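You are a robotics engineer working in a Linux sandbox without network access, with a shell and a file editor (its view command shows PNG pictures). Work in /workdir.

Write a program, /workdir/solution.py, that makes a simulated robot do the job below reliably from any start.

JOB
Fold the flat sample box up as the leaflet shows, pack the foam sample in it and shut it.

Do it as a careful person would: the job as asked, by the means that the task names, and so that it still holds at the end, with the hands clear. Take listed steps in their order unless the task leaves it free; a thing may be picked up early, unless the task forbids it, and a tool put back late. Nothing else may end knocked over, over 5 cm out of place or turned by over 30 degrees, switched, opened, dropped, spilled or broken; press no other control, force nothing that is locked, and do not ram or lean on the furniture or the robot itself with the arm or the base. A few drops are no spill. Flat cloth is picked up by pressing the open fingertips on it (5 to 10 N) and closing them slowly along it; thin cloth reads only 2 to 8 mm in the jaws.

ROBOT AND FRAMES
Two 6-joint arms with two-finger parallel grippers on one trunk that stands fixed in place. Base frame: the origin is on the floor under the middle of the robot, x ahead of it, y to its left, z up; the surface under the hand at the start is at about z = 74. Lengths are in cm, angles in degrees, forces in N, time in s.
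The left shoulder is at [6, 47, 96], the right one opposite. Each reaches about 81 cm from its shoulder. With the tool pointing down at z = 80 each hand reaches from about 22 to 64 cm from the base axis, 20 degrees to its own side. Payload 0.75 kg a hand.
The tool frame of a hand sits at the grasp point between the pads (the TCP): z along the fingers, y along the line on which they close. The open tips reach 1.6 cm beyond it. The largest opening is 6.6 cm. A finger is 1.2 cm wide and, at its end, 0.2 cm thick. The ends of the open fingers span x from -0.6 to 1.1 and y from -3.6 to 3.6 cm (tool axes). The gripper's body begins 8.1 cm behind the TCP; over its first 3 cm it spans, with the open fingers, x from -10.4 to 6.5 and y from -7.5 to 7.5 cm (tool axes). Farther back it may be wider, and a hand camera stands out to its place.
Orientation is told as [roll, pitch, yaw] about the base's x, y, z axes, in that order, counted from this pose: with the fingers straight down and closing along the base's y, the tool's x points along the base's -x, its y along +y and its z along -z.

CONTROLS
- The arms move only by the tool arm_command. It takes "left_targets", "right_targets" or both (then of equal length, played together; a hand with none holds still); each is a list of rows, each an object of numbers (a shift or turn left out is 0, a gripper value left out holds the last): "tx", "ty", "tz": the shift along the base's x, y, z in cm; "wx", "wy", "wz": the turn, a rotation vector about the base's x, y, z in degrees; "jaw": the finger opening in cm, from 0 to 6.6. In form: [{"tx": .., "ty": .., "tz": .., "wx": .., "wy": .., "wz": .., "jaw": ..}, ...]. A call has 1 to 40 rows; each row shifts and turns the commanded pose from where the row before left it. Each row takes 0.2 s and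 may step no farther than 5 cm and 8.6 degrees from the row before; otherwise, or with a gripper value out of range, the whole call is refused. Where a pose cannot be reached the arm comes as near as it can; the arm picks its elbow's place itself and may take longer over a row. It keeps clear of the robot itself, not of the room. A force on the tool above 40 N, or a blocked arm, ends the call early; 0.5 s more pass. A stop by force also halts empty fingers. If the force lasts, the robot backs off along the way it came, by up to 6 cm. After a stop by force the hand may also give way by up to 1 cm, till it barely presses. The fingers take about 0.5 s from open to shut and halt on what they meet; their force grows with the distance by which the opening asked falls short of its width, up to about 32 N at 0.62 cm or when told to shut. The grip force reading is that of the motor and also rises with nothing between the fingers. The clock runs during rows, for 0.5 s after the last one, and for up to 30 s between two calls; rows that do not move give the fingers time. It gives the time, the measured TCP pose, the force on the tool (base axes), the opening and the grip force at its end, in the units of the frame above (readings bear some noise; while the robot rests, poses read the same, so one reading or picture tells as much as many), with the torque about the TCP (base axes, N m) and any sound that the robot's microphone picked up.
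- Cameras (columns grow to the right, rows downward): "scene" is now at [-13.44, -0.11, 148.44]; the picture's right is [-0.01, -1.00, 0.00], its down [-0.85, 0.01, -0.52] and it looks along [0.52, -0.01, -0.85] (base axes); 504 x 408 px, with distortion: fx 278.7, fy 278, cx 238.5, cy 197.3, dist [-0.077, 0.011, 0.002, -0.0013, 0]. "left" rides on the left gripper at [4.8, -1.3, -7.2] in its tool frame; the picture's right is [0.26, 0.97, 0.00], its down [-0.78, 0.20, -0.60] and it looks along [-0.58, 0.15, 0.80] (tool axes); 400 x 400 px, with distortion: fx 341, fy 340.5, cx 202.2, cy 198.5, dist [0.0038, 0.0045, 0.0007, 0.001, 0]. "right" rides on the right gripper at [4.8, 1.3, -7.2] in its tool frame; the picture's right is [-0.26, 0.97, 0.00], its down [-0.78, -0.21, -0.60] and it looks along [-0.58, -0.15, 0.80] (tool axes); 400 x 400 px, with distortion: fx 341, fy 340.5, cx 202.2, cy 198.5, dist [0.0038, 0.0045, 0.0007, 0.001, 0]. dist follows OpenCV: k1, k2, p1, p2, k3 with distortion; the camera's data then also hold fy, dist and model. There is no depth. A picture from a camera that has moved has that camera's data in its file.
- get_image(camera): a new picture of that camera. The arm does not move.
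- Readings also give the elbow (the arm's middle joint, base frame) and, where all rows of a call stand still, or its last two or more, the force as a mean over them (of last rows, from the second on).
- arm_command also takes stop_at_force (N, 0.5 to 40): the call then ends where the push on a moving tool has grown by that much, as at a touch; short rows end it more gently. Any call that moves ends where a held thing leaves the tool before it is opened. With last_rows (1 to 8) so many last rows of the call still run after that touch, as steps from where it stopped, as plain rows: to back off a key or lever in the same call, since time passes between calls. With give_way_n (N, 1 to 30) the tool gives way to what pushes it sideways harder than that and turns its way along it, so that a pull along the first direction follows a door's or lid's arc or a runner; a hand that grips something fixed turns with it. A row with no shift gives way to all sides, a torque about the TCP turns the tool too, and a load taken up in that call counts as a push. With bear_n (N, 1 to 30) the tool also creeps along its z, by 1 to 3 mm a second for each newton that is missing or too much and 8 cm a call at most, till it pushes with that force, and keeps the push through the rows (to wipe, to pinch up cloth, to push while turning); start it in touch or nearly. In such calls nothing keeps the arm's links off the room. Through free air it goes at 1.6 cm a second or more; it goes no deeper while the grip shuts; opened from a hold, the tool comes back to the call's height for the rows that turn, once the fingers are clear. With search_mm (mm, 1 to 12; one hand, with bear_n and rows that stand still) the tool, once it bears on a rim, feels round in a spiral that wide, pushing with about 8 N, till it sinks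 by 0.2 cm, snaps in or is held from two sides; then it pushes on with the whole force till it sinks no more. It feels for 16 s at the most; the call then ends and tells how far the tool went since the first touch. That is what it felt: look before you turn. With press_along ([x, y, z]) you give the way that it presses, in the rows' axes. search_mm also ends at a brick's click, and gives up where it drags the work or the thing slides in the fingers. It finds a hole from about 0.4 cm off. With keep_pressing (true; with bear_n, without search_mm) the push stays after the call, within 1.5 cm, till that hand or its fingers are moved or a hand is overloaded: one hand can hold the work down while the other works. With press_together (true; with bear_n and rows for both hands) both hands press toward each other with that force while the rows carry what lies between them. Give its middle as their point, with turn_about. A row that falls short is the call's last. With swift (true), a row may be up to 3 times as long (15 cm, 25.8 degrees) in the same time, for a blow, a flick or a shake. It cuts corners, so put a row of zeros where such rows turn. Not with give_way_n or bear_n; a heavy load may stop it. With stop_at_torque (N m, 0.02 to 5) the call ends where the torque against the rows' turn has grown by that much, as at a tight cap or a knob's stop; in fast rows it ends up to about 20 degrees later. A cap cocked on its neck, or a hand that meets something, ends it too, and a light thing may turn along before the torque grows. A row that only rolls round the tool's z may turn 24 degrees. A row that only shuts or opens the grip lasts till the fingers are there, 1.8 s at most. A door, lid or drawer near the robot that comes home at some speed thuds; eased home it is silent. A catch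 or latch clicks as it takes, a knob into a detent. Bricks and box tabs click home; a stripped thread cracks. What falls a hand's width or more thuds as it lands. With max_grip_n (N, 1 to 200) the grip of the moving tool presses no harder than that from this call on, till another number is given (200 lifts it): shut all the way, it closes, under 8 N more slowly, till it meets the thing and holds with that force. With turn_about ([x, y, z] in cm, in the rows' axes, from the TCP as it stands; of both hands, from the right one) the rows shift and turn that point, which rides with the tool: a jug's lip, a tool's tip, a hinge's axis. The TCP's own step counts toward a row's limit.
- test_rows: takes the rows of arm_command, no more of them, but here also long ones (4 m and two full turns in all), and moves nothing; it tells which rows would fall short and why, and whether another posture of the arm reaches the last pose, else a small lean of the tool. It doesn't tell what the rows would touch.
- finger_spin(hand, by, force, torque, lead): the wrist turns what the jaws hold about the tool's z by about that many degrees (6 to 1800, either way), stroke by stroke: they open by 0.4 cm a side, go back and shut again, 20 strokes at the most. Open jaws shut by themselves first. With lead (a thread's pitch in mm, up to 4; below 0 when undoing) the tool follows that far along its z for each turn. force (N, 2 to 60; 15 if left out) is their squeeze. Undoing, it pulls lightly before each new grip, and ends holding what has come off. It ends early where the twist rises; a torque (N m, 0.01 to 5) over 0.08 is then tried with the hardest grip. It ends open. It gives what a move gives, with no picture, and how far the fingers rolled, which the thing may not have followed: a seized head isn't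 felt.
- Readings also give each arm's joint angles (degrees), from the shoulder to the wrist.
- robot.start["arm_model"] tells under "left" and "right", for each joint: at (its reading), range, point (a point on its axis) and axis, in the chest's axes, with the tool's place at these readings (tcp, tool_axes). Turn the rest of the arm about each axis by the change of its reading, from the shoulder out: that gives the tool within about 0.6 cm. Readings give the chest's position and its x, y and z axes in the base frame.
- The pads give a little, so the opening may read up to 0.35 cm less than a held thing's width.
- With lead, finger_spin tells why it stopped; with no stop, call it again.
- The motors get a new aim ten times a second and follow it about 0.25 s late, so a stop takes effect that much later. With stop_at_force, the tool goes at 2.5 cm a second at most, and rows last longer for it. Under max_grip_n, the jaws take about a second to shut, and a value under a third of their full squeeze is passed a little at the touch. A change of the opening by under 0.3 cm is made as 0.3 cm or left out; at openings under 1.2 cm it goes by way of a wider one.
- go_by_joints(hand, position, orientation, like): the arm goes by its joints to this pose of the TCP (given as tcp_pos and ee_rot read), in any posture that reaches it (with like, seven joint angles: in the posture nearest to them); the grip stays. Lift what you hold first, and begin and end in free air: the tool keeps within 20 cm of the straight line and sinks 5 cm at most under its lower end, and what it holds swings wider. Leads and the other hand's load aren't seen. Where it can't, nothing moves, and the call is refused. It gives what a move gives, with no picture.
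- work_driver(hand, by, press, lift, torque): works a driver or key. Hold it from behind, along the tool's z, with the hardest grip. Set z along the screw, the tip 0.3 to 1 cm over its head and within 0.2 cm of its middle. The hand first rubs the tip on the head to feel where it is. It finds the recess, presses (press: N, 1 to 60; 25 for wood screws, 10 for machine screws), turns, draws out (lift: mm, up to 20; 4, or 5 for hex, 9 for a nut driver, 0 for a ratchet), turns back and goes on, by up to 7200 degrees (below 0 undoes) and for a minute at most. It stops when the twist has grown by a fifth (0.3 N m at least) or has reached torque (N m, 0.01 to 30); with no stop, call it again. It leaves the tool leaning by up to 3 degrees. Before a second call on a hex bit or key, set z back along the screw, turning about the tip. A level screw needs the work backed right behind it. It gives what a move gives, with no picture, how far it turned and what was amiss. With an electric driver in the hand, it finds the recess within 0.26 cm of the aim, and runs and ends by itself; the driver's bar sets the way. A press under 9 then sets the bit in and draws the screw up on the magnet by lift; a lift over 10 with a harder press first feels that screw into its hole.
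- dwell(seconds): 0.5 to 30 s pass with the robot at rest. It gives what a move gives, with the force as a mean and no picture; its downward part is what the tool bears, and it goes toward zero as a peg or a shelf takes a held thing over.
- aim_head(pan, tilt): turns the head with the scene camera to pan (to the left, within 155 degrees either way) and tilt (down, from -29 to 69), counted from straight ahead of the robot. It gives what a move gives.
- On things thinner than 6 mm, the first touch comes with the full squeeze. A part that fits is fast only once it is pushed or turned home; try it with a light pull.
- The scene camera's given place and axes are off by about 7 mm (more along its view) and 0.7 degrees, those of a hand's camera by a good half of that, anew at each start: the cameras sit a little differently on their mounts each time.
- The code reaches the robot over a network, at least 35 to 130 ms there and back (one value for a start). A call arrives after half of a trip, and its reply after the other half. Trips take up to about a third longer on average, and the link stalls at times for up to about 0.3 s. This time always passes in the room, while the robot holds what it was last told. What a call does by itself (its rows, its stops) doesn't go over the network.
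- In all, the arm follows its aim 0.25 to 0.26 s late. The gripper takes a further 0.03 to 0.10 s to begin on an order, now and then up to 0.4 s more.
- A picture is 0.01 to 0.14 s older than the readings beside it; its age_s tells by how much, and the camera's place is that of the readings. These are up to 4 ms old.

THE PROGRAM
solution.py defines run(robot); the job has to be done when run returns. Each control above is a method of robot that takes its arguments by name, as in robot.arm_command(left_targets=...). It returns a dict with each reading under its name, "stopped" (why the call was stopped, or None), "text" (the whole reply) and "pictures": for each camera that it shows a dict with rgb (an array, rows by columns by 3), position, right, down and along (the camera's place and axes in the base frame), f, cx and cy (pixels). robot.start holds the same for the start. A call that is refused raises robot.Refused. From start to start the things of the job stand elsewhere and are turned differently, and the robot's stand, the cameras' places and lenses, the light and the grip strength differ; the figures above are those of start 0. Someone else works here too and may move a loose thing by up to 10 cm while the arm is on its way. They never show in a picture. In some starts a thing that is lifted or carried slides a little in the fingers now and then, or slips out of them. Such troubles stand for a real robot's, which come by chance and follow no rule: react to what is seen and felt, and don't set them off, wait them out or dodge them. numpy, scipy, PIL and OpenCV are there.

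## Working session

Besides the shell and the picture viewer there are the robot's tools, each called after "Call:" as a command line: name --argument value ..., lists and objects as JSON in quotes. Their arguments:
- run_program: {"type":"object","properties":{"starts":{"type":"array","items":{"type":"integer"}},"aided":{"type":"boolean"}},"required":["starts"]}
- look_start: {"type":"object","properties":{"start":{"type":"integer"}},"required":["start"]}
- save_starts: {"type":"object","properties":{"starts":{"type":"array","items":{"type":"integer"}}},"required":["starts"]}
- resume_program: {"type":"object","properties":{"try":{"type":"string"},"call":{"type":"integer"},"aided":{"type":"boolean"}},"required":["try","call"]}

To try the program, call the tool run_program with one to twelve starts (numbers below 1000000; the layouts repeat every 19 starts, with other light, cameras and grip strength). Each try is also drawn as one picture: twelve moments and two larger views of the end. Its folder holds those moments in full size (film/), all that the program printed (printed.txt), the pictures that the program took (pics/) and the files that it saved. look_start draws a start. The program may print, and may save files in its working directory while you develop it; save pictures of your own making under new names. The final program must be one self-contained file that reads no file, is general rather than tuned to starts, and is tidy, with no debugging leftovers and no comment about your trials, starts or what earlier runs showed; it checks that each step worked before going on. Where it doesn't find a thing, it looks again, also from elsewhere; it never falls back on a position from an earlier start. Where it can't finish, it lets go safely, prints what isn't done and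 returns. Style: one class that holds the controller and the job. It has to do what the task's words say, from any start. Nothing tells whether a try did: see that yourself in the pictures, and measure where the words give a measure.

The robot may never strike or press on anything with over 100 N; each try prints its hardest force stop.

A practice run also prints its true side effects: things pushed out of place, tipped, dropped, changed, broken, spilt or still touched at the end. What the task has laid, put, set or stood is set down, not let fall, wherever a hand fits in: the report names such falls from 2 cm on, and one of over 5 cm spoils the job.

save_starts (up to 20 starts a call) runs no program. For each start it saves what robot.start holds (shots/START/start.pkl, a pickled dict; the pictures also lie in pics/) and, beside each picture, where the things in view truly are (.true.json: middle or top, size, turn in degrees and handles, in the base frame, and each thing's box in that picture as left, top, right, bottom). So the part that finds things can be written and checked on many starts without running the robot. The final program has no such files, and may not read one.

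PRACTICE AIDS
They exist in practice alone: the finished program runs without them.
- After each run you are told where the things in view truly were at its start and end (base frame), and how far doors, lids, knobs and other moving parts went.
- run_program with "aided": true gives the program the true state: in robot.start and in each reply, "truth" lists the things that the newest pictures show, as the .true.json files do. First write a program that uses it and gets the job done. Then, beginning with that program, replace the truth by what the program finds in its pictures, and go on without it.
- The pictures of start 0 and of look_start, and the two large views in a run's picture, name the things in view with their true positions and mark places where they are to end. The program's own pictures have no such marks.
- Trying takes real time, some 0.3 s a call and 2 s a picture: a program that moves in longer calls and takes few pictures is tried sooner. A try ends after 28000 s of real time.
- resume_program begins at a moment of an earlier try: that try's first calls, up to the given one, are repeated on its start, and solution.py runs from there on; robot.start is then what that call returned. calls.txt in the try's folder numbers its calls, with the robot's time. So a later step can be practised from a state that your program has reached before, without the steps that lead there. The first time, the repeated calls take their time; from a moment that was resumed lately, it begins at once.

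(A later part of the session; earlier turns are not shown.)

```bash
cd /workdir && wc -l src/*.py && cat mk.sh && cat src/a_head.py src/b_arm.py
```

```text
   196 src/a_head.py
   257 src/b_arm.py
   458 src/c_eye.py
   539 src/d_hand.py
   441 src/e_job.py
     4 src/z_run.py
  1895 total
#!/bin/bash
# mk.sh [checkpoint paths under runs, without .pkl, comma separated] [experiment]
cd /workdir; R=""
if [ -n "$1" ] && [ "$1" != "-" ]; then for c in ${1//,/ }; do R="$R'$(ls /workdir/runs/$c.pkl)',"; done; fi
(cat src/[a-y]_*.py; echo "RESUME=[$R]"; cat dev/harness.py; if [ -n "$2" ]; then cat dev/$2.py; fi) > solution.py
python3 -m py_compile solution.py
"""Folds the flat sample box as its leaflet shows, packs the foam sample in it and shuts it.

Lengths are in cm and angles in degrees. Poses are 4 x 4 matrices. The box's frame lies on the
table under the middle of its floor, with y toward the lid and x toward the far side wall.
"""
import itertools
import re

import cv2
import numpy as np
from scipy.ndimage import distance_transform_edt, map_coordinates
from scipy.optimize import least_squares
from scipy.spatial.transform import Rotation

HANDS = ('left', 'right')
SIGN = {'left': 1, 'right': -1}
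OTHER = {'left': 'right', 'right': 'left'}
TABLE = 74.0
OPEN = 6.6
CARD = 0.16

# The arms: play in each joint, and sag for each cm by which the hand's weight levers on it.
PLAY = np.array([0.16, 1.2, 0.4, 0.22, 0.22, 0.19])
SAG = np.array([0.0, 0.028, 0.013, 0.06, 0.017, 0.0])
# The middle of a fingertip's edge, and balls (x, y, z, radius) round the gripper's body, in tool axes.
TIP = np.array([0.3, 0.0, 1.6])
BODY = np.array([(0, -5.2, -9.6, 2.7), (0, -1.8, -9.6, 2.7), (0, 1.8, -9.6, 2.7), (0, 5.2, -9.6, 2.7),
                 (5.2, 0, -7.8, 2.2), (-7.8, 0, -11.5, 3.0), (-4, 0, -12.5, 2.5),
                 (0, 0, -13.5, 3.5), (0, 0, -17, 3.5), (0, 0, -20, 3.6)])
# The front edge and the top of the robot's own platform.
PLATFORM = (17.0, 83.5)
# The table's depth and width, the leaflet's width and height, and the foam's length, width and
# height with the height of its base and the width of its ridge.
TABLE_TOP = (61, 122)
LEAFLET = (42, 27)
FOAM = (11.0, 5.6, 3.4, 2.0, 1.8)
# The colours of the card, the table and all grey things under white light.
COLOURS = np.array([(1.14, 1, 0.755), (0.77, 1, 0.81), (1, 1, 1)])
# The points of a plan view of the table.
PLAN = np.dstack(np.meshgrid(np.arange(0, 100, 0.5), np.arange(-70, 85, 0.5), [TABLE], indexing='ij'))

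# The cut of the card. For each panel: its parent, a point on its crease, the direction in which
# it leads away from that crease, and its outline, all as the card lies flat.
PANELS = {
    'floor': (None, (0, 0), (0, 1), [(-9.62, -9.05), (9.62, -9.05), (9.62, 8.85), (-9.62, 8.85)]),
    'front': ('floor', (0, -9.05), (0, -1), [(-9.65, -14.3), (9.65, -14.3), (9.65, -9.05), (-9.65, -9.05)]),
    'top': ('front', (0, -14.3), (0, -1), [(-9.38, -14.8), (9.38, -14.8), (9.38, -14.3), (-9.38, -14.3)]),
    'inner': ('top', (0, -14.8), (0, -1), [(-9.07, -19.85), (9.07, -19.85), (9.38, -14.8), (-9.38, -14.8)]),
    'back': ('floor', (0, 8.85), (0, 1), [(-9.6, 8.85), (9.6, 8.85), (9.6, 14.0), (-9.6, 14.0)]),
    'lid': ('back', (0, 14.0), (0, 1), [(-9.25, 14.0), (9.25, 14.0), (9.25, 31.15), (-9.25, 31.15)]),
    'flap': ('lid', (0, 31.15), (0, 1), [(-8.85, 31.15), (8.85, 31.15), (7.65, 35.58), (-7.65, 35.58)]),
}
for _end, _s in (('far', 1), ('near', -1)):
    for _name, _parent, _at, _way, _outline in (
            ('side', 'floor', (9.62, 0), (1, 0), [(9.62, -8.85), (14.78, -8.85), (14.78, 8.62), (9.62, 8.62)]),
            ('front ear', f'{_end} side', (12, -8.85), (0, -1),
             [(9.81, -14.9), (13.62, -14.9), (14.64, -12.88), (14.64, -8.85), (9.81, -8.85)]),
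            ('back ear', f'{_end} side', (12, 8.62), (0, 1),
             [(9.81, 8.62), (14.64, 8.62), (14.64, 12.2), (13.64, 14.23), (9.81, 14.23)]),
            ('wing', 'lid', (9.25, 22), (1, 0), [(9.25, 14.42), (9.9, 14.5), (10.81, 14.95), (12.17, 16.41),
                                                 (13.74, 19.27), (13.74, 28.88), (9.25, 30.65)])):
        PANELS[f'{_end} {_name}'] = (_parent, (_s * _at[0], _at[1]), (_s * _way[0], _way[1]),
                                     [(_s * x, y) for x, y in _outline[::_s]])
NAMES = list(PANELS)
SIDES, WINGS = ('far side', 'near side'), ('far wing', 'near wing')
EARS = ('near back ear', 'far back ear', 'near front ear', 'far front ear')
# The width of a side, and the angle from which a finger can sweep it up.
SIDE, AJAR = 5.16, 8
# Where along the front wall the right hand lifts it and where it tucks the inner wall in, and how low it grips it then.
LIFT, PINCH, GRIP = -3.0, 4.5, 1.4
# How the back wall and the lid stand, once bent, while the wings are rolled in.
AIRY = {'back': 36, 'lid': 33}
# The place (x, y, yaw) at which both arms reach the box best, and how far apart two places count.
BENCH, YARDSTICK = np.array([36.0, 2.0, 3.0]), (1, 1, 0.4)
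# Room (cm, or thirds of a joint's degrees) with which the box is left where it is, and beyond which more is no better.
ENOUGH, AMPLE = 2.0, 3.5


def unit(v):
    v = np.asarray(v, float)
    return v / np.linalg.norm(v, axis=-1, keepdims=True)


def pose(at=(0, 0, 0), turn=(0, 0, 0)):
    """The pose with this place and this rotation vector."""
    T = np.eye(4)
    T[:3, :3] = cv2.Rodrigues(np.radians(np.asarray(turn, float)))[0]
    T[:3, 3] = at
    return T


def level(place):
    """The pose on the table at (x, y, yaw)."""
    return pose((*place[:2], TABLE), (0, 0, place[2]))


def place_of(T):
    return np.r_[T[:2, 3], np.degrees(np.arctan2(T[1, 0], T[0, 0]))]


def inverse(T):
    return np.linalg.inv(T)


def carry(T, points):
    return np.asarray(points, float) @ T[:3, :3].T + T[:3, 3]


def turn_of(R):
    return Rotation.from_matrix(R[..., :3, :3]).as_rotvec(degrees=True)


def spin(axis, angles):
    """Rotation matrices about the y (1) or z (2) axis."""
    c, s = np.cos(np.radians(angles)), np.sin(np.radians(angles))
    i, j = (axis + 1) % 3, (axis + 2) % 3
    R = np.zeros(np.shape(angles) + (3, 3))
    R[..., axis, axis] = 1
    R[..., i, i], R[..., j, j], R[..., i, j], R[..., j, i] = c, c, -s, s
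    return R


def sin(a):
    return np.sin(np.radians(a))


def cos(a):
    return np.cos(np.radians(a))


def heading(a):
    """The direction at this angle in a crease's frame."""
    return np.array([cos(a), 0, sin(a)])


def within(frame, way):
    return [(frame @ T, jaw) for T, jaw in way]


def rectangle(length, width):
    return np.array([(-1, -1), (1, -1), (1, 1), (-1, 1)]) * (length, width) / 2


def climb(score, x, steps, levels):
    """The best score near x and where it is, found along each axis in turn with ever shorter steps."""
    x = np.array(x, float)
    best = score(x)
    for moves in np.diag(steps) / 2.0 ** np.arange(levels)[:, None, None]:
        for _ in range(4):
            before = best
            for move in moves:
                for step in (move, -move):
                    start = best
                    while (value := score(x + step)) > best:
                        best, x = value, x + step
                    if best > start:
                        break
            if best == before:
                break
    return best, x


class Stuck(Exception):
    """A step could not be carried out."""


class BoxPacker:
    """The controller of the two arms, their eyes and the job."""

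    def __init__(self, robot):
        self.robot = robot
        self.links, self.limits = {}, {}
        self.q, self.aim, self.slack, self.bias, self.goal = {}, {}, {}, {}, {}
        self.jaw = dict.fromkeys(HANDS, OPEN)
        # For the hands that bear on something: by how many degrees the shoulder is aimed too low.
        self.pressing = {}
        self.carrying = set()
        self.flip = dict.fromkeys(HANDS, 0)
        # Corrections: for each camera its turn and shift on its mount, for each arm its joints' offsets.
        self.mount = {name: np.zeros(6) for name in HANDS + ('scene',)}
        self.offset = {h: np.zeros(6) for h in HANDS}
        self.sightings, self.backdrop, self.hues = [], {}, {}
        self.box = None
        self.fold = dict.fromkeys(NAMES, 0.0)
        # The folds that are being worked on, with the range in which each is looked for; how often each was bent.
        self.free, self.bends = {}, dict.fromkeys(NAMES, 0)
        self.table = self.leaflet = self.foam = None
        # Where the box lay when the present step went wrong, and the grips by which it would not slide.
        self.mishaps, self.bad_grips = [], []
        self.head, self.clicks, self.packed = None, 0, False
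        self.reading = robot.start
        for h in HANDS:
            self.measure_arm(h, robot.start)
            self.restart_arm(h)
        self.cut_edges()

    # ------------------------------------------------------------------ kinematics

    def measure_arm(self, h, start):
        model, joints = start['arm_model'][h], [0, 1, 3, 4, 5, 6]
        points = np.array(model['point'])[joints]
        upper, fore, hand = np.diff([points[1], points[2], points[4], model['tcp']], axis=0)
        outward, _, upward = upper @ spin(2, -SIGN[h] * model['at'][0])
        lean = np.degrees(np.arctan2(outward, upward)) - model['at'][1]
        self.links[h] = (points[1] + start['chest position'], *np.linalg.norm([upper, fore, hand], axis=1), lean)
        self.limits[h] = np.array(model['range'])[joints].T + [[2], [-2]]

    def chain(self, h, q):
        """The tool's poses, and the places of shoulder, elbow and wrist, at these joint angles."""
        shoulder, upper, fore, hand, lean = self.links[h]
        q, s = np.asarray(q, float), -SIGN[h]
        pan = spin(2, s * q[..., 0])
        elbow = shoulder + upper * (pan @ spin(1, q[..., 1] + lean))[..., 2]
        forearm = pan @ spin(1, q[..., 1] + q[..., 2])
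        wrist = elbow + fore * forearm[..., 2]
        T = np.zeros(q.shape[:-1] + (4, 4))
        T[..., :3, :3] = forearm @ spin(2, s * q[..., 3]) @ spin(1, q[..., 4]) @ spin(2, s * q[..., 5])
        T[..., :3, 3] = wrist + hand * T[..., :3, 2]
        T[..., 3, 3] = 1
        return T, shoulder, elbow, wrist

    def fk(self, h, q):
        return self.chain(h, q)[0]

    def ik(self, h, T):
        """Joint angles for these poses, elbow up and wrist bent down; an arm too short is stretched."""
        shoulder, upper, fore, hand, lean = self.links[h]
        T, s = np.asarray(T), -SIGN[h]
        w = T[..., :3, 3] - hand * T[..., :3, 2] - shoulder
        pan = np.degrees(np.arctan2(w[..., 1], w[..., 0]))
        bend = np.degrees(np.arccos(np.clip(((w * w).sum(-1) - upper ** 2 - fore ** 2) / (2 * upper * fore), -1, 1)))
        lift = np.degrees(np.arctan2(np.hypot(w[..., 0], w[..., 1]), w[..., 2])
                          - np.arctan2(fore * sin(bend), upper + fore * cos(bend)))
        W = np.swapaxes(spin(2, pan) @ spin(1, lift + bend), -1, -2) @ T[..., :3, :3]
        wrist = np.degrees([s * np.arctan2(W[..., 1, 2], W[..., 0, 2]), np.arccos(np.clip(W[..., 2, 2], -1, 1)),
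                            s * np.arctan2(W[..., 2, 1], -W[..., 2, 0])])
        return np.stack([s * pan, lift - lean, bend + lean, *wrist], -1)

    def leeway(self, h, q, grace=0):
        """How many degrees a run of joint angles keeps from the limits, a stretched or folded arm and a straight wrist."""
        q = np.atleast_2d(q)
        low, high = self.limits[h] + self.offset[h]
        awkward = min(q[:, 2].min() - 29, 166 - q[:, 2].max(), q[:, 4].min() - 12)
        room = min((q - low).min(), (high - q).min(), awkward + grace)
        return -90 if len(q) > 1 and np.abs(np.diff(q, axis=0)).max() > 120 else room

    def tool(self, h):
        """Where the tool truly is."""
        return self.fk(h, self.q[h] + self.offset[h])

    def sag(self, h, q):
        T, shoulder, elbow, wrist = self.chain(h, q)
        across = spin(2, -SIGN[h] * q[0])[:, 1]
        forearm = unit(wrist - elbow)
        axes = [across, across, across, -SIGN[h] * forearm, unit(np.cross(forearm, T[:3, 2])), across]
        weight = carry(T, (0, 0, -11))
        levers = np.cross(axes, weight - np.array([shoulder, shoulder, elbow, wrist, wrist, wrist]))
        return -SAG * levers[:, 2]

    # ------------------------------------------------------------------ motion

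    def read_joints(self, h):
        r = self.reading
        T = pose(r[f'{h}_tcp_pos'])
        T[:3, :3] = Rotation.from_euler('xyz', r[f'{h}_ee_rot'], degrees=True).as_matrix() * [-1, 1, -1]
        T[:3, :3] = np.array(r['chest axes']) @ T[:3, :3]
        T[:3, 3] = np.array(r['chest axes']) @ T[:3, 3]
        coarse = np.array(r[f'{h}_joint angles'])[[0, 1, 3, 4, 5, 6]]
        return coarse + np.clip(self.ik(h, T) - coarse, -0.05, 0.05)

    def restart_arm(self, h):
        """Takes up an arm's state from its readings alone."""
        self.q[h] = self.read_joints(h)
        self.aim[h] = self.q[h] - self.sag(h, self.q[h])
        self.slack[h], self.bias[h] = np.zeros(6), np.zeros(6)
        self.goal[h] = self.q[h] + self.offset[h]

    def rows_for(self, h, steps):
        """For each step the rows that bring the joints there in spite of their play and sag, and how far they go."""
        rows, at, went = [], self.q[h].copy(), np.zeros(6)
        for goal, jaw in steps:
            change = goal - self.offset[h] - at
            moves = np.abs(change) > 0.06
            went = np.where(moves, np.where(went * change > 0, went, 0) + change, went)
            at = np.where(moves, at + change, at)
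            self.slack[h] = np.where(moves, PLAY * np.sign(change), self.slack[h])
            if self.pressing.get(h):
                self.slack[h][1] = PLAY[1]
            aim = at + self.slack[h] - self.sag(h, at) - self.bias[h]
            aim[1] += self.pressing.get(h, 0)
            old, new = self.fk(h, [self.aim[h], aim])
            step = np.r_[new[:3, 3] - old[:3, 3], turn_of(new[:3, :3] @ old[:3, :3].T)]
            parts = int(max(np.linalg.norm(step[:3]) / 4.95, np.linalg.norm(step[3:]) / 8.5)) + 1
            row = dict(zip(('tx', 'ty', 'tz', 'wx', 'wy', 'wz'), map(float, step / parts)))
            if jaw != self.jaw[h]:
                row['jaw'] = float(jaw)
            rows.append([row] * parts)
            self.aim[h], self.goal[h], self.jaw[h] = aim, goal, jaw
        return rows, went

    def play(self, h, steps, **options):
        """Plays a list of (joint angles, jaw), and learns from where the joints end."""
        done = 0
        while done < len(steps):
            groups, went = self.rows_for(h, steps[done:done + 32])
            rows, owners = sum(groups, []), np.repeat(done + np.arange(len(groups)), [len(g) for g in groups])
            done += len(groups)
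            for i in range(0, len(rows), 40):
                try:
                    reply = self.robot.arm_command(**{f'{h}_targets': rows[i:i + 40]}, **options)
                except self.robot.Refused as refusal:
                    self.restart_arm(h)
                    raise Stuck(f'a move was refused: {refusal}') from None
                self.note(reply, h if i + 40 >= len(rows) else None, went)
                trouble = reply['stopped'] or ('short by' in reply['text'] and 'out of reach')
                if not trouble:
                    continue
                self.restart_arm(h)
                if 'force' in trouble:
                    self.restart_arm(OTHER[h])
                if 'left the tool' not in trouble or h in self.carrying:
                    raise Stuck(f'a move ended early: {trouble}')
                # Jaws that only brushed or squashed something: the move goes on.
                done = owners[i + int(re.search(r'stopped in row (\d+)', reply['text'])[1]) - 1]
                self.jaw[h] = None
                break

    def note(self, reading, moved=None, went=0):
        self.reading = reading
        self.clicks += ' '.join(re.findall('heard: (.*)', reading['text'])).count('click')
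        for h in HANDS:
            self.q[h] = self.read_joints(h)
            if h == moved or h not in self.pressing:
                behind = self.aim[h] + self.sag(h, self.q[h]) + self.bias[h] - self.q[h]
                sliding = (np.abs(went) > 0.4) & (h == moved)
                self.slack[h] = np.where(sliding, self.slack[h], np.clip(behind, -PLAY, PLAY))
                if h == moved and h not in self.pressing:
                    self.bias[h] = np.clip(self.bias[h] + self.slack[h] - behind, -1.2, 1.2)

    def dwell(self, seconds):
        self.note(self.robot.dwell(seconds=seconds))

    def line(self, h, way, step, start=None):
        """The steps along straight lines through the (pose, jaw) of this way."""
        T, jaw = start or (self.fk(h, self.goal[h]), self.jaw[h])
        poses, jaws = [], []
        for U, opening in way:
            shift, turn = U[:3, 3] - T[:3, 3], turn_of(U[:3, :3] @ T[:3, :3].T)
            count = int(max(np.linalg.norm(shift) / step, np.linalg.norm(turn) / 6)) + 1
            for f in np.arange(1, count + 1) / count:
                poses.append(pose(T[:3, 3] + f * shift, f * turn) @ pose(turn=turn_of(T)))
                jaws.append(opening if f == 1 else jaw + f * (opening - jaw))
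            T, jaw = U, opening
        return list(zip(self.ik(h, poses), jaws))

    def move(self, h, way, step=1.5, **options):
        """Moves a hand along a way: a list of (pose, jaw)."""
        self.play(h, self.line(h, way, step), **options)

    def miss(self, h):
        """By how much the fingertips fall short of where they were sent."""
        return carry(self.fk(h, self.goal[h]), TIP) - carry(self.tool(h), TIP)

    def settle(self, h, within=0.13):
        for _ in range(3):
            if np.linalg.norm(self.miss(h)) > within:
                self.play(h, [(self.goal[h], self.jaw[h])])

    # ------------------------------------------------------------------ keeping clear

    def balls(self, h, q, jaw):
        """Centres and radii of balls that cover the fingers (the first eight), the gripper and the arm."""
        T, shoulder, elbow, wrist = self.chain(h, np.atleast_2d(q))
        fingers = [(TIP[0], s * (jaw / 2 + 0.1 + 0.17 * d), TIP[2] - d, 0.4 + 0.26 * d)
                   for d in (0.5, 2, 4, 6.5) for s in (1, -1)]
        local = np.r_[fingers, BODY]
        hand = local[:, :3] @ np.swapaxes(T[:, :3, :3], 1, 2) + T[:, None, :3, 3]
        arm = [wrist + f * (elbow - wrist) for f in (0.17, 0.35, 0.55, 0.78, 1)] + [(elbow + shoulder) / 2]
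        return np.concatenate([hand, np.stack(arm, 1)], 1), np.r_[local[:, 3], [3.8] * len(arm)]

    def room(self, h, q, jaw=OPEN, other=None, transit=False):
        """The least gap to the furniture and the robot itself; in transit also to the box and the foam."""
        centres, radii = self.balls(h, q, jaw)
        gaps = [(centres[..., 2] - TABLE - radii)[:, 0 if transit else 8:], self.leaflet_gap(centres) - radii]
        if not transit:
            gaps.append(self.on_table(centres[:, :2][centres[:, :2, 2] < TABLE + 0.8]) + 1)
        elif self.box is not None:
            gaps.append(np.linalg.norm(centres[:, :18, None] - self.standing_points(), axis=-1) - radii[:18, None])
        # The robot guards itself by its uncorrected readings and with a margin; what is left beyond that is surer.
        centres = self.balls(h, q - self.offset[h], jaw)[0]
        gaps.append(1.5 * (np.linalg.norm(np.maximum(centres[..., ::2] - PLATFORM, 0), axis=-1) - radii - 1.8))
        if other is not False:
            o = OTHER[h]
            other, opening = (self.goal[o], self.jaw[o] or 1) if other is None else (other, OPEN)
            theirs, sizes = self.balls(o, other - self.offset[o], opening)
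            gaps.append(2 * (np.linalg.norm(centres[:, :, None] - theirs[:, None], axis=-1) - radii[:, None] - sizes - 1))
        return min(g.min(initial=99) for g in gaps)

    def leaflet_gap(self, points):
        """How far these points are from the leaflet, which leans back on its stand."""
        if self.leaflet is None:
            return np.full(np.shape(points)[:-1], 99.0)
        u, v, w = np.moveaxis(carry(inverse(self.leaflet), points), -1, 0)
        beyond = np.array([w * sin(15) - u * cos(15), np.abs(v) - LEAFLET[0] / 2, w - LEAFLET[1]])
        return np.linalg.norm(np.maximum(beyond, 0), axis=0) + np.minimum(beyond.max(0), 0)

    def standing_points(self):
        points = self.edge_points(self.box, self.fold)[0][::2]
        points = points[points[:, 2] > TABLE + 1]
        if self.foam is not None:
            top = list(itertools.product(np.linspace(-5.5, 5.5, 6), (-2.8, 0, 2.8), [3.4]))
            points = np.r_[points, carry(self.foam, top)]
        return points

    def sweep(self, points):
        """Joint angles along straight lines in joint space, in steps that fit a row."""
        steps = []
            count = int(np.linalg.norm((b - a) * [2.2, 2.2, 1.5, 1, 1.1, 1]) / 7) + 1
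            steps += list(a + (b - a) * (np.arange(1, count + 1) / count)[:, None])
        return np.array(steps)

    def home(self, h):
        """Joint angles with the hand drawn back to its own side, out of the scene camera's view of the box."""
        return self.ik(h, pose((31, SIGN[h] * 40, 104), (0, 180, 0)))

    def route(self, h, q):
        """A way through free air to these joint angles, over the top or by way of home if need be."""
        def raised(p, by):
            T = self.fk(h, p)
            T[:3, 3] += by * unit([0, 0, 1] - T[:3, 2])
            return self.ik(h, T)

        start = self.goal[h]
        need = min(2.0, self.room(h, start, self.jaw[h], transit=True), self.room(h, q, self.jaw[h], transit=True))
        vias = [[]] + [[raised(start, by), raised(q, by)] for by in (4, 9, 16)]
        vias += [[raised(start, by), self.home(h), raised(q, by)] for by in (5, 12)]
        best = None
        for via in vias:
            steps = self.sweep([start, *via, q])
            gap = min([self.room(h, steps, self.jaw[h], transit=True)] + [self.leeway(h, p, 8) for p in via])
            if gap > need - 0.3:
                return steps
            if best is None or gap > best[0]:
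                best = gap, steps
        if best[0] < min(0, need - 1):
            raise Stuck(f'the {h} hand finds no free way')
        return best[1]

    def travel(self, h, q, jaw=None):
        """Moves through free air, where all that play and sag do not explain is an error in the aim."""
        self.play(h, [(p, self.jaw[h] if jaw is None else jaw) for p in self.route(h, q)])
        self.aim[h], self.bias[h] = self.q[h] + self.slack[h] - self.sag(h, self.q[h]), np.zeros(6)
```

```bash
cd /workdir && cat src/c_eye.py
```

```text
    # ------------------------------------------------------------------ the card's shape

    def cut_edges(self):
        """Samples along the outlines of all panels, with their outward directions."""
        points, normals, owners = [], [], []
        self.sides = np.zeros((len(NAMES), 7, 3))
        for k, name in enumerate(NAMES):
            outline = np.array(PANELS[name][3], float)
            for i, (a, b) in enumerate(zip(outline, np.roll(outline, -1, 0))):
                length, out = np.linalg.norm(b - a), unit([b[1] - a[1], a[0] - b[0]])
                self.sides[k, i] = *out, -out @ a
                for f in np.linspace(0.3, length - 0.3, int(length / 0.55)) / length:
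                    p = a + f * (b - a)
                    if not (p[1] < -19.8 and 3.2 < abs(p[0]) < 7.4):    # the tabs
                        points.append((*p, CARD / 2))
                        normals.append((*out, 0))
                        owners.append(k)
        self.samples, self.normals, self.owners = np.array(points), np.array(normals), np.array(owners)

    @staticmethod
    def panel_poses(box, fold):
        """For each panel, the pose that takes it from the flat card to where it is."""
        poses = {}
        for name, (parent, at, way, _) in PANELS.items():
            if parent is None:
                poses[name] = box
                continue
            crease = np.array([*at, CARD / 2])
            T = pose(turn=fold[name] * np.array([way[1], -way[0], 0]))
            T[:3, 3] = crease - T[:3, :3] @ crease
            poses[name] = poses[parent] @ T
        return poses

    def edge_points(self, box, fold):
        """The samples in the room, their outward directions and their panels' normals."""
        T = np.array(list(self.panel_poses(box, fold).values()))[self.owners]
        return (np.einsum('nij,nj->ni', T[:, :3, :3], self.samples) + T[:, :3, 3],
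                np.einsum('nij,nj->ni', T[:, :3, :3], self.normals), T[:, :3, 2])

    def hits(self, box, fold, eye, points):
        """For the rays from the eye through these points: at how many times that distance each panel is met."""
        back = inverse(np.array(list(self.panel_poses(box, fold).values())))
        origin = back[:, :3, :3] @ eye + back[:, :3, 3]
        ray = (points - eye) @ np.swapaxes(back[:, :3, :3], 1, 2)
        far = (CARD / 2 - origin[:, None, 2]) / np.where(ray[..., 2] == 0, 1e-9, ray[..., 2])
        met = origin[:, None] + far[..., None] * ray
        met[..., 2] = 1
        within = (met @ np.swapaxes(self.sides, 1, 2)).max(-1) <= 0
        return np.where(within & (far > 0), far, np.inf).T

    # ------------------------------------------------------------------ cameras

    def snap(self, camera):
        view = dict(self.robot.get_image(camera=camera)['pictures'][camera], name=camera)
        if camera in HANDS:
            view['q'], view['jaw'] = self.q[camera].copy(), self.reading[f'{camera}_opening']
        return self.develop(view)

    @staticmethod
    def hand_camera(h, mount):
        """A hand camera's pose in its tool's frame."""
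        s = SIGN[h]
        T = pose((4.81, -1.29 * s, -7.17))
        T[:3, :3] = Rotation.from_matrix(np.transpose([(0.2558 * s, 0.9667, 0), (-0.776, 0.2053 * s, -0.5964),
                                                       (-0.5765, 0.1528 * s, 0.8027)])).as_matrix()
        return T @ pose(mount[3:], mount[:3])

    def camera(self, view, mount=None, offset=None):
        """The true pose of the camera that took this view."""
        name = view['name']
        mount = self.mount[name] if mount is None else mount
        if name in HANDS:
            q = view['q'] + (self.offset[name] if offset is None else offset)
            return self.fk(name, q) @ self.hand_camera(name, mount)
        axes = np.transpose([view['right'], view['down'], view['along']])
        return pose(view['position'], turn_of(axes)) @ pose(mount[3:], mount[:3])

    @staticmethod
    def project(view, eye, points):
        """Pixels of these points; those far outside the lens's field come out as nan."""
        p = (np.asarray(points, float) - eye[:3, 3]) @ eye[:3, :3]
        depth = np.where(p[..., 2] > 0.6 * np.hypot(p[..., 0], p[..., 1]), p[..., 2], np.nan)
        x, y = p[..., 0] / depth, p[..., 1] / depth
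        k1, k2, p1, p2, k3 = view['dist']
        r = x * x + y * y
        return np.stack([view['f'] * (x * k + 2 * p1 * x * y + p2 * (r + 2 * x * x)) + view['cx'],
                         view['fy'] * (y * k + p1 * (r + 2 * y * y) + 2 * p2 * x * y) + view['cy']], -1)

    @staticmethod
    def sample(image, pixels):
        """The image's values at these pixels (a grid of them); nan outside it."""
        pixels = np.nan_to_num(pixels, nan=-9).astype(np.float32)
        return cv2.remap(image, pixels[..., 0], pixels[..., 1], cv2.INTER_LINEAR, borderValue=(np.nan,) * 3)

    def palette(self, name, rgb):
        """The colours in which this camera shows the card, the table and grey things, by all its pictures so far."""
        smooth = cv2.blur(rgb, (5, 5))[::2, ::2].reshape(-1, 3)
        counts = np.histogram2d(*np.log(smooth[:, ::2] / smooth[:, 1:2]).T, 121, [(-0.605, 0.605)] * 2)[0]
        counts = self.hues[name] = self.hues.get(name, 0) + cv2.GaussianBlur(counts, (0, 0), 2)
        best = (-np.inf,)
        for saturation in np.arange(0.55, 1.3, 0.1):
            cells = np.round(100 * saturation * np.log(COLOURS[:, ::2])).astype(int) + 60
            fit = sum(np.log(counts[i - 15:i + 16, j - 15:j + 16] + 3) for i, j in cells)
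            if fit.max() > best[0]:
                best = fit.max(), cells + np.unravel_index(fit.argmax(), fit.shape) - 15
        grid, colours = np.indices(counts.shape).reshape(2, -1).T, []
        for cell in best[1]:
            weights = (counts.ravel() + 1) * np.exp(-((grid - cell) ** 2).sum(1) / 32)
            red, blue = (weights @ grid / weights.sum() - 60) / 100
            colours.append(np.exp([red, 0, blue]))
        return np.array(colours)

    def develop(self, view):
        """Adds to a view the images that the searches work on."""
        rgb = cv2.GaussianBlur(view['rgb'].astype(np.float32), (0, 0), 0.6) + 1
        colours = self.palette(view['name'], rgb)
        parts = np.float32(rgb @ inverse(colours))
        card, table, grey = np.clip((parts + (0, 0, 6)) / (rgb[..., 1:2] + 6), 0, 1).transpose(2, 0, 1)
        light = rgb[..., 1] / np.percentile(rgb[..., 1], 70)
        kind = card - table * np.clip((light - 0.27) / 0.1, 0, 1)
        redness = (parts[..., 0] - parts[..., 1]) / np.percentile(rgb[..., 1], 70)
        view.update(cues=np.float32(np.dstack([kind, redness, light])), grey=np.float32(grey), blue=rgb[..., 2])
        return view

    def plan_view(self, view, image, height=0.0):
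        """The image laid on a level plane: rows are x from 0, columns y from -70, two to the cm."""
        return np.nan_to_num(self.sample(image, self.project(view, self.camera(view), PLAN + (0, 0, height))))

    @staticmethod
    def match(plan, areas, yaws):
        """Where a pattern of (weight, outline, border) lies best on a plan view: its score and its pose."""
        size = int(2 * max(np.linalg.norm(outline, axis=1).max() + border for _, outline, border in areas)) + 2
        plan, best = np.pad(np.float32(plan), size), (-np.inf,)
        for yaw in yaws:
            pattern = np.zeros((2 * size + 1,) * 2, np.float32)
            for weight, outline, border in areas:
                corners = [np.int32(16 * (size + 2 * np.array(outline) @ spin(2, yaw)[:2, :2].T))[:, ::-1]]
                cv2.fillPoly(pattern, corners, weight, shift=4)
                if border:
                    cv2.polylines(pattern, corners, True, weight, int(4 * border), shift=4)
            _, score, _, (column, row) = cv2.minMaxLoc(cv2.matchTemplate(plan, pattern, cv2.TM_CCORR))
            best = max(best, (score / np.abs(pattern).sum(), *PLAN[row, column, :2], yaw))
        return best[0], level(best[1:])

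    # ------------------------------------------------------------------ finding things

    def find_table(self, view):
        """The pose of the table's middle and that of the middle of the leaflet's foot."""
        kind, grey = self.plan_view(view, view['cues'][..., 0]), self.plan_view(view, view['grey'])
        eye = self.camera(view)[:3, 3]
        shown = PLAN[..., 0] > eye[0] + (PLATFORM[0] - eye[0]) * (eye[2] - TABLE) / (eye[2] - PLATFORM[1])
        top = (np.abs(kind) > 0.5) & (grey < 0.5)
        bright = self.plan_view(view, view['cues'][..., 2]) > 0.65
        _, table = self.match(shown * np.where(top, 1, -0.5 * bright), [(1, rectangle(*TABLE_TOP), 0)], np.arange(-70, 71, 1.5))
        foot = [(1, rectangle(3, LEAFLET[0] + 6) - (1, 0), 0), (-1, rectangle(2, LEAFLET[0]) + (1, 0), 0)]
        within = (np.abs(carry(inverse(table), PLAN)[..., :2]) < np.subtract(TABLE_TOP, 6) / 2).all(-1)
        score, leaflet = self.match(top - 1.0 * (bright & within & (grey > 0.5)), foot,
                                    turn_of(table)[2] + np.arange(-30, 31))
        return table, leaflet if score > 0.55 else None

    def find_box(self, view):
        """The pose of the box, with its folds as they were last known, in a scene view; or None."""
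        guess = level((35, 10, 0)) if self.box is None else self.box
        eye, outlines = self.camera(view)[:3, 3], []
        for name, T in self.panel_poses(guess, self.fold).items():
            ray = carry(T, np.c_[PANELS[name][3], np.zeros(len(PANELS[name][3]))]) - eye
            outlines.append(carry(inverse(guess), eye + ray * (TABLE - eye[2]) / ray[:, 2:])[:, :2])
        yaws = np.arange(0, 360, 3) if self.box is None else turn_of(guess)[2] + np.arange(-48, 49, 3)
        score, box = self.match(self.plan_view(view, view['cues'][..., 0]),
                                [(-1, o, 2.5) for o in outlines] + [(1, o, 0) for o in outlines], yaws)
        return box if score > 0.33 else None

    def find_foam(self, view):
        """The rough pose of the foam in a scene view, or None."""
        kind = self.plan_view(view, view['cues'][..., 0], 2.5)
        blue = self.plan_view(view, view['blue'], 2.5)
        white = (np.abs(kind) < 0.5) & (blue > 1.35 * np.median(blue[kind < -0.6]))
        white &= self.on_table(PLAN) > 1
        outline = rectangle(*FOAM[:2])
        plan = 2.0 * white - 1
        if self.leaflet is not None:
            ahead, aside, _ = carry(inverse(self.leaflet), PLAN).transpose(2, 0, 1)
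            plan[(ahead > -2) & (np.abs(aside) < LEAFLET[0] / 2 + 2)] = 0
        score, foam = self.match(plan, [(-1, outline, 2), (1, outline, 0)], np.arange(0, 180, 6))
        return self.fit_foam(view, foam) if score > 0.55 else None

    def fit_foam(self, view, foam):
        """The foam's pose near this one: its upper faces are white and nothing beyond its outline is."""
        eye = self.camera(view)
        length, width, height, base, ridge = FOAM
        tops = [np.c_[rectangle(length, width), [base] * 4],
                np.c_[rectangle(length, ridge) + (0, (width - ridge) / 2), [height] * 4]]
        blocks = [np.r_[top, top * (1, 1, 0)] for top in tops]
        tops[0][:, 1] = np.minimum(tops[0][:, 1], width / 2 - 2 * ridge)
        around = self.project(view, eye, carry(foam, blocks[0] * (1.5, 2, 1.5)))
        around = np.clip(around[np.isfinite(around).all(1)], 0, view['rgb'].shape[1::-1])
        if len(around) < 4 or np.ptp(around, axis=0).min() < 10:
            return None
        corner, step = around.min(0), np.ptp(around, axis=0).max() / 150
        blue = self.sample(view['blue'], corner + step * np.dstack(np.meshgrid(*[np.arange(150)] * 2)))
        white = np.clip((blue / np.nanpercentile(blue, 95) - 0.66) / 0.2, 0, 1)
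        covered = np.isnan(blue) | (blue < 0.25 * np.nanpercentile(blue, 95))
        white, dark = np.where(covered, 0.3, [white, 1 - white])

        def mask(T, solids):
            image = np.zeros((150, 150), np.uint8)
            for solid in solids:
                pixels = np.nan_to_num(self.project(view, eye, carry(T, solid)) - corner) / step
                cv2.fillConvexPoly(image, cv2.convexHull(np.int32(16 * pixels)), 255, cv2.LINE_AA, 4)
            return image / 255

        def score(x):
            T = foam @ pose((*x[:2], 0), (0, 0, x[2]))
            return -(dark * mask(T, tops) + white * (1 - mask(T, blocks))).sum() / (1 + mask(T, blocks).sum())

        _, x = max((climb(score, (0, 0, yaw), (0.8, 0.8, 6), 5) for yaw in (0, 180)), key=lambda fit: fit[0])
        found = foam @ pose((*x[:2], 0), (0, 0, x[2]))
        shown = mask(found, tops)
        return found if (white * shown).sum() > 0.55 * shown.sum() > 300 and np.abs(x[:2]).max() < 2.5 else None

    def on_table(self, points):
        """How far these points lie within the table's edges."""
        return (np.divide(TABLE_TOP, 2) - np.abs(carry(inverse(self.table), points)[..., :2])).min(-1)

    # ------------------------------------------------------------------ following the folds

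    def profiles(self, view, eye, box, fold, offsets):
        """Looks across each edge sample that should show in this view, at these offsets from it.

        Gives the samples' numbers, the pixels looked at, and for each of these how much it looks like that edge:
        below zero where the wrong things lie on its two sides, zero where an arm covers it.
        """
        points, outward, normals = self.edge_points(box, fold)
        ray = points - eye[:3, 3]
        distance = np.linalg.norm(ray, axis=1, keepdims=True)
        across = unit(np.cross(ray, np.cross(normals, outward)))
        across *= np.sign((across * outward).sum(1, keepdims=True) + 1e-9)
        gap = across * np.maximum(1.3 * distance / view['f'], 0.2)
        met = self.hits(box, fold, eye[:3, 3], np.r_[points - gap, points + gap]).reshape(2, len(points), -1)
        first, depth = met.argmin(2), met.min(2)
        faces = np.array([T[:3, 2] for T in self.panel_poses(box, fold).values()])[first]
        upward = -faces[..., 2] * np.sign((faces * ray).sum(-1))
        rim, contrast = np.isinf(depth[1]), upward[0] - upward[1]
        backed = self.table is None or self.on_table(points + ray * (TABLE - points[:, 2:]) / ray[:, 2:]) > 1.5
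        shown = np.flatnonzero((first[0] == self.owners) & np.isfinite(depth[0]) & np.where(rim, backed, np.abs(contrast) > 0.35))
        if not len(shown):
            return shown, np.zeros((0, len(offsets), 2)), np.zeros((0, len(offsets)))
        line = points[shown, None] + across[shown, None] * np.array(offsets)[:, None]
        pixels = [self.project(view, eye, line + s * gap[shown, None]) for s in (-1, 1)]
        (kind, red, light), (kind_out, red_out, light_out) = (np.moveaxis(self.sample(view['cues'], p), -1, 0) for p in pixels)
        rim, brighter = rim[shown, None], np.sign(contrast[shown, None])
        kinds = np.minimum(kind, np.where(rim, -kind_out, kind_out))
        step = np.where(rim, (red - red_out) / 1.2, brighter * (light - light_out) / 0.3 - 0.2)
        return shown, np.mean(pixels, 0), np.nan_to_num(np.where(kinds > 0.1, step, np.minimum(kinds, 0)))

    def agreement(self, views, box, fold, slack):
        """For each edge sample in these views, how well it is borne out within the slack: from -1 to 1."""
        return np.concatenate([np.clip(2 * self.profiles(view, self.camera(view), box, fold, (-slack, 0, slack))[2].max(1),
                                       -1, 1) for view in views])

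    def refine(self, views, free, reach, expected):
        """Moves the box and its free folds so that their edges meet those found within reach in the views."""
        offsets, matches = np.linspace(-reach, reach, 21), []
        for view in views:
            eye = self.camera(view)
            shown, pixels, likeness = self.profiles(view, eye, self.box, self.fold, offsets)
            peak = likeness.max(1, keepdims=True)
            near = np.abs(offsets - offsets[likeness.argmax(1), None]) < 0.5
            weights = near * np.maximum(likeness - 0.7 * peak, 0) + 1e-9
            found = (peak[:, 0] > 0.35) & (weights[:, [0, -1]].max(1) < 0.2 * peak[:, 0]) & np.isfinite(pixels).all((1, 2))
            targets = (weights[..., None] * pixels).sum(1) / weights.sum(1, keepdims=True)
            span = pixels[:, -1] - pixels[:, 0]
            scale = 2 * reach * span / (span * span).sum(1, keepdims=True)
            matches.append((view, eye, shown[found], targets[found], scale[found]))
        count = 3 + len(free)
        start = np.r_[place_of(self.box), [self.fold[name] for name in free], np.zeros(6 * len(views))]
        centre = np.r_[start[:3], expected, start[count:]]
        spread = np.r_[2, 2, 8, [12] * len(free), *[([0.4] * 3 + [0.15] * 3) if v['name'] in HANDS else [0.01] * 6 for v in views]]

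        def errors(x):
            points = self.edge_points(level(x[:3]), {**self.fold, **dict(zip(free, x[3:]))})[0]
            out = [(x - centre) / spread]
            for (view, eye, shown, targets, scale), slip in zip(matches, x[count:].reshape(-1, 6)):
                e = ((self.project(view, eye @ pose(slip[3:], slip[:3]), points[shown]) - targets) * scale).sum(1)
                out.append(np.nan_to_num(4 * e / (1 + (4 * e / reach) ** 2) ** 0.35))
            return np.concatenate(out)

        fit = least_squares(errors, start, x_scale=spread, max_nfev=5, diff_step=None)
        self.box = level(fit.x[:3])
        self.fold.update(zip(free, fit.x[3:]))

    def track(self, views, free):
        """Fits the box's pose and the free folds (name: range) to these views; tells whether they bear it out."""
        expected = [self.fold[name] for name in free]
        found = self.find_box(views[0]) if views[0]['name'] == 'scene' else None
        if found is not None and (self.agreement(views[:1], found, self.fold, 0.7).sum()
                                  > self.agreement(views[:1], self.box, self.fold, 0.7).sum() + 15):
            self.box = found
        self.refine(views[:1], {}, 1.3, [])
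        for (name, (low, high)), usual in zip(free.items(), expected):
            self.fold[name] = max([usual, *np.arange(low, high + 1, 4)], key=lambda a: self.agreement(
                views, self.box, {**self.fold, name: a}, 0.15).sum() - 4 * np.tanh(abs(a - usual) / 20))
        for reach in (1.3, 0.7):
            self.refine(views, free, reach, expected)
        marks = self.agreement(views[:1], self.box, self.fold, 0.4)
        return (marks > 0.5).sum(), (marks < -0.5).sum()

    # ------------------------------------------------------------------ the flat card as a target

    def outline_edges(self, view, eye, points, outward, reach):
        """Where the card meets the table within reach (pixels) of these points, along the outline's normals."""
        at = self.project(view, eye, points)
        along = unit(self.project(view, eye, points + 0.01 * np.cross([0, 0, 1], outward)) - at)
        normal = along[:, ::-1] * [-1, 1]
        steps = np.arange(-reach - 3, reach + 3.01, 0.5)
        red = self.sample(view['cues'][..., 1], at[:, None] + steps[:, None] * normal[:, None])
        drop = np.where((red[:, :-12] > 0.3) & (red[:, 12:] < -0.25), red[:, 4:-8] - red[:, 8:-4], -1)
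        first = np.nan_to_num(drop, nan=-1).argmax(1)
        ramp = np.take_along_axis(red, first[:, None] + np.arange(13), 1)
        with np.errstate(all='ignore'):
            share = np.clip((ramp - ramp[:, -1:]) / (ramp[:, :1] - ramp[:, -1:]), 0, 1)
        edge = steps[first] + (share.sum(1) - 0.5) / 2
        found = (drop[np.arange(len(first)), first] > 0.2) & np.isfinite(edge)
        return points[found], (at + edge[:, None] * normal)[found], normal[found]

    def flat_outline(self):
        """The samples on the outline of the flat card as a whole, on its upper face."""
        flat = dict.fromkeys(NAMES, 0.0)
        beyond = self.hits(np.eye(4), flat, np.array([0, 0, 99.0]), self.samples + 0.4 * self.normals)
        free = np.isinf(beyond).all(1)
        return self.samples[free] + [0, 0, CARD / 2], self.normals[free]

    def sight_flat(self, view, reaches):
        """The camera's pose in the flat card's frame and a matrix that weighs errors in it, or None."""
        guess = inverse(self.box) @ self.camera(view)
        outline = self.flat_outline()
        x, prior = np.zeros(6), np.diag(1 / np.array([3.5, 3.5, 3.5, 1, 1, 1]) ** 2)
        for reach in reaches:
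            points, pixels, normals = self.outline_edges(view, guess @ pose(x[3:], x[:3]), *outline, reach)
            if len(points) < 20:
                return None

            def errors(x):
                return ((self.project(view, guess @ pose(x[3:], x[:3]), points) - pixels) * normals).sum(1)

            for i in range(3):
                e = errors(x)
                J = np.transpose([(errors(x + 0.001 * d) - e) / 0.001 for d in np.eye(6)])
                weight = 0.25 / (e ** 2 + max(reach / 4 / (1 + i), 0.4) ** 2)
                known = J.T @ (J * weight[:, None])
                x -= np.linalg.solve(known + prior, J.T @ (weight * e) + prior @ x)
        if np.mean(np.abs(e) < 1) < 0.8:
            return None
        spread = inverse(known + 1e-4 * np.eye(6)) + np.diag([0.12] * 3 + [0.06] * 3) ** 2
        return guess @ pose(x[3:], x[:3]), np.linalg.cholesky(inverse(spread)).T

    # ------------------------------------------------------------------ calibration

    @staticmethod
    def finger_outline():
        """Points on the outline of the open fingers as their camera sees them, in tool axes."""
        points = [(x, 3.3, 1.6) for x in np.linspace(-0.04, 0.63, 5)]
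        points += [(-0.184 - 0.35 * d, 3.3 + 0.091 * d, 1.6 - d) for d in np.linspace(0.3, 3, 7)]
        points += [(0.776 + 0.222 * d, 3.497 + 0.373 * d, 1.6 - d) for d in np.linspace(0.3, 1.7, 5)]
        return np.r_[points, np.multiply(points, [1, -1, 1])]

    def finger_distances(self, h):
        """For each pixel, its distance from the outline of what stayed dark in all of this hand's views."""
        light = cv2.GaussianBlur(self.backdrop[h], (0, 0), 0.8)
        dark = cv2.morphologyEx((light < 0.45 * np.median(light[:200])).astype(np.uint8), cv2.MORPH_OPEN, np.ones((3, 3)))
        _, labels, stats, _ = cv2.connectedComponentsWithStats(dark)
        dark = (stats[:, 4] > 4000)[labels] & (labels > 0)
        return np.where(dark, 0.5 - distance_transform_edt(dark), distance_transform_edt(~dark) - 0.5)

    def add_sighting(self, view, place):
        """Uses a view of the flat card, lying at its place of this number, for the calibration."""
        name = view['name']
        if name in HANDS and view['jaw'] > OPEN - 0.05:
            self.backdrop[name] = np.maximum(self.backdrop.get(name, 0), view['rgb'].max(2))
        sighting = self.sight_flat(view, (40, 25, 15, 8, 4, 3, 3) if name in HANDS else (8, 4, 3, 2))
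        if sighting is not None:
            self.sightings.append((view, place, *sighting))
        return sighting is not None

    def calibrate(self):
        """Fits the cameras' mounts, the joints' offsets and the card's places to all sightings."""
        places = sorted({s[1] for s in self.sightings})
        views = {s[0]['name']: s[0] for s in self.sightings}
        fingers = {h: self.finger_distances(h) for h in self.backdrop if h in views}
        outline = self.finger_outline()
        joints, hand, head = [1.2, 1.2, 1.2, 3, 3, 3], [0.25] * 3 + [0.33] * 3, [0.6] * 3 + [0.6, 0.6, 1]

        def unpack(x):
            cards = {p: pose((*c[:2], TABLE), (0, 0, c[2])) for p, c in zip(places, x[30:].reshape(-1, 3))}
            return dict(zip(HANDS + ('scene',), x[12:30].reshape(3, 6))), dict(zip(HANDS, x[:12].reshape(2, 6))), cards

        def errors(x):
            mounts, offsets, cards = unpack(x)
            out = [x[:30] / np.r_[joints, joints, hand, hand, head]]
            for view, place, seen, weight in self.sightings:
                D = inverse(cards[place] @ seen) @ self.camera(view, mounts[view['name']], offsets.get(view['name']))
                e = weight @ np.r_[np.degrees(cv2.Rodrigues(D[:3, :3])[0][:, 0]), D[:3, 3]]
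                out.append(e / (1 + e @ e / 25) ** 0.25)
            for h, distances in fingers.items():
                pixels = self.project(views[h], self.hand_camera(h, mounts[h]), outline)
                e = map_coordinates(distances, np.nan_to_num(pixels).T[::-1], order=1, mode='nearest')
                out.append(0.3 * e / (1 + e * e) ** 0.25)
            return np.concatenate(out)

        cards = {place: self.camera(view) @ inverse(seen) for view, place, seen, _ in self.sightings[::-1]}
        x = np.concatenate([*self.offset.values(), *self.mount.values(),
                            *[(*cards[p][:2, 3], turn_of(cards[p])[2]) for p in places]])
        fit = least_squares(errors, x, max_nfev=12, ftol=1e-3)
        self.mount, offsets, cards = unpack(fit.x)
        for h in HANDS:
            self.goal[h] = self.goal[h] + offsets[h] - self.offset[h]
        self.offset, self.box = offsets, cards[places[-1]]
        return fit

    def lookouts(self, h):
        """Joint angles from which this hand has a good view of the flat card's outline."""
        rng, found = np.random.default_rng(0), []
        outline = carry(self.box, self.flat_outline()[0])
        outline = outline[outline[:, 0] > PLATFORM[0] + 3]
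        view = dict(f=1, fy=1, cx=0, cy=0, dist=np.zeros(5))
        for _ in range(1500):
            at = carry(self.box, rng.uniform((-14, -28, 8), (14, 22, 20)))
            lean = rng.uniform(-25, 25, 2) - (15 * SIGN[h], 0)
            q = self.ik(h, pose(at, (*lean, 0)) @ pose(turn=(0, 0, rng.uniform(-180, 180))) @ pose(turn=(0, 180, 0)))
            if self.leeway(h, q) < 10:
                continue
            u, v = self.project(view, self.fk(h, q) @ self.hand_camera(h, self.mount[h]), outline).T
            seen = outline[(np.maximum(np.abs(u), np.abs(v)) < 0.55) & ((v < -0.3) | (np.abs(u) < 0.2)), :2]
            if len(seen) > 50 and np.linalg.eigvalsh(np.cov(seen.T))[0] > 8 and self.room(h, q, transit=True) > 4:
                found.append(q)
        return np.array(found)

    def survey(self, h, place, count):
        """Looks at the flat card with this hand from poses that differ as much as may be."""
        choices = self.lookouts(h)
        if not len(choices):
            return
        weights = np.array([1.5, 1.5, 1, 1, 1, 0.35])
        taken = [s[0]['q'] for s in self.sightings if s[0]['name'] == h]
        picks = []
        for _ in range(count):
            if taken + picks:
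                apart = np.linalg.norm((choices[:, None] - np.array(taken + picks)) * weights, axis=-1).min(1)
            else:
                apart = self.fk(h, choices)[:, 2, 3]
            picks.append(choices[apart.argmax()])
        while picks:
            q = picks.pop(int(np.argmin(np.linalg.norm(np.array(picks) - self.goal[h], axis=1))))
            self.travel(h, q, OPEN)
            if self.add_sighting(self.snap(h), place):
                self.calibrate()
```

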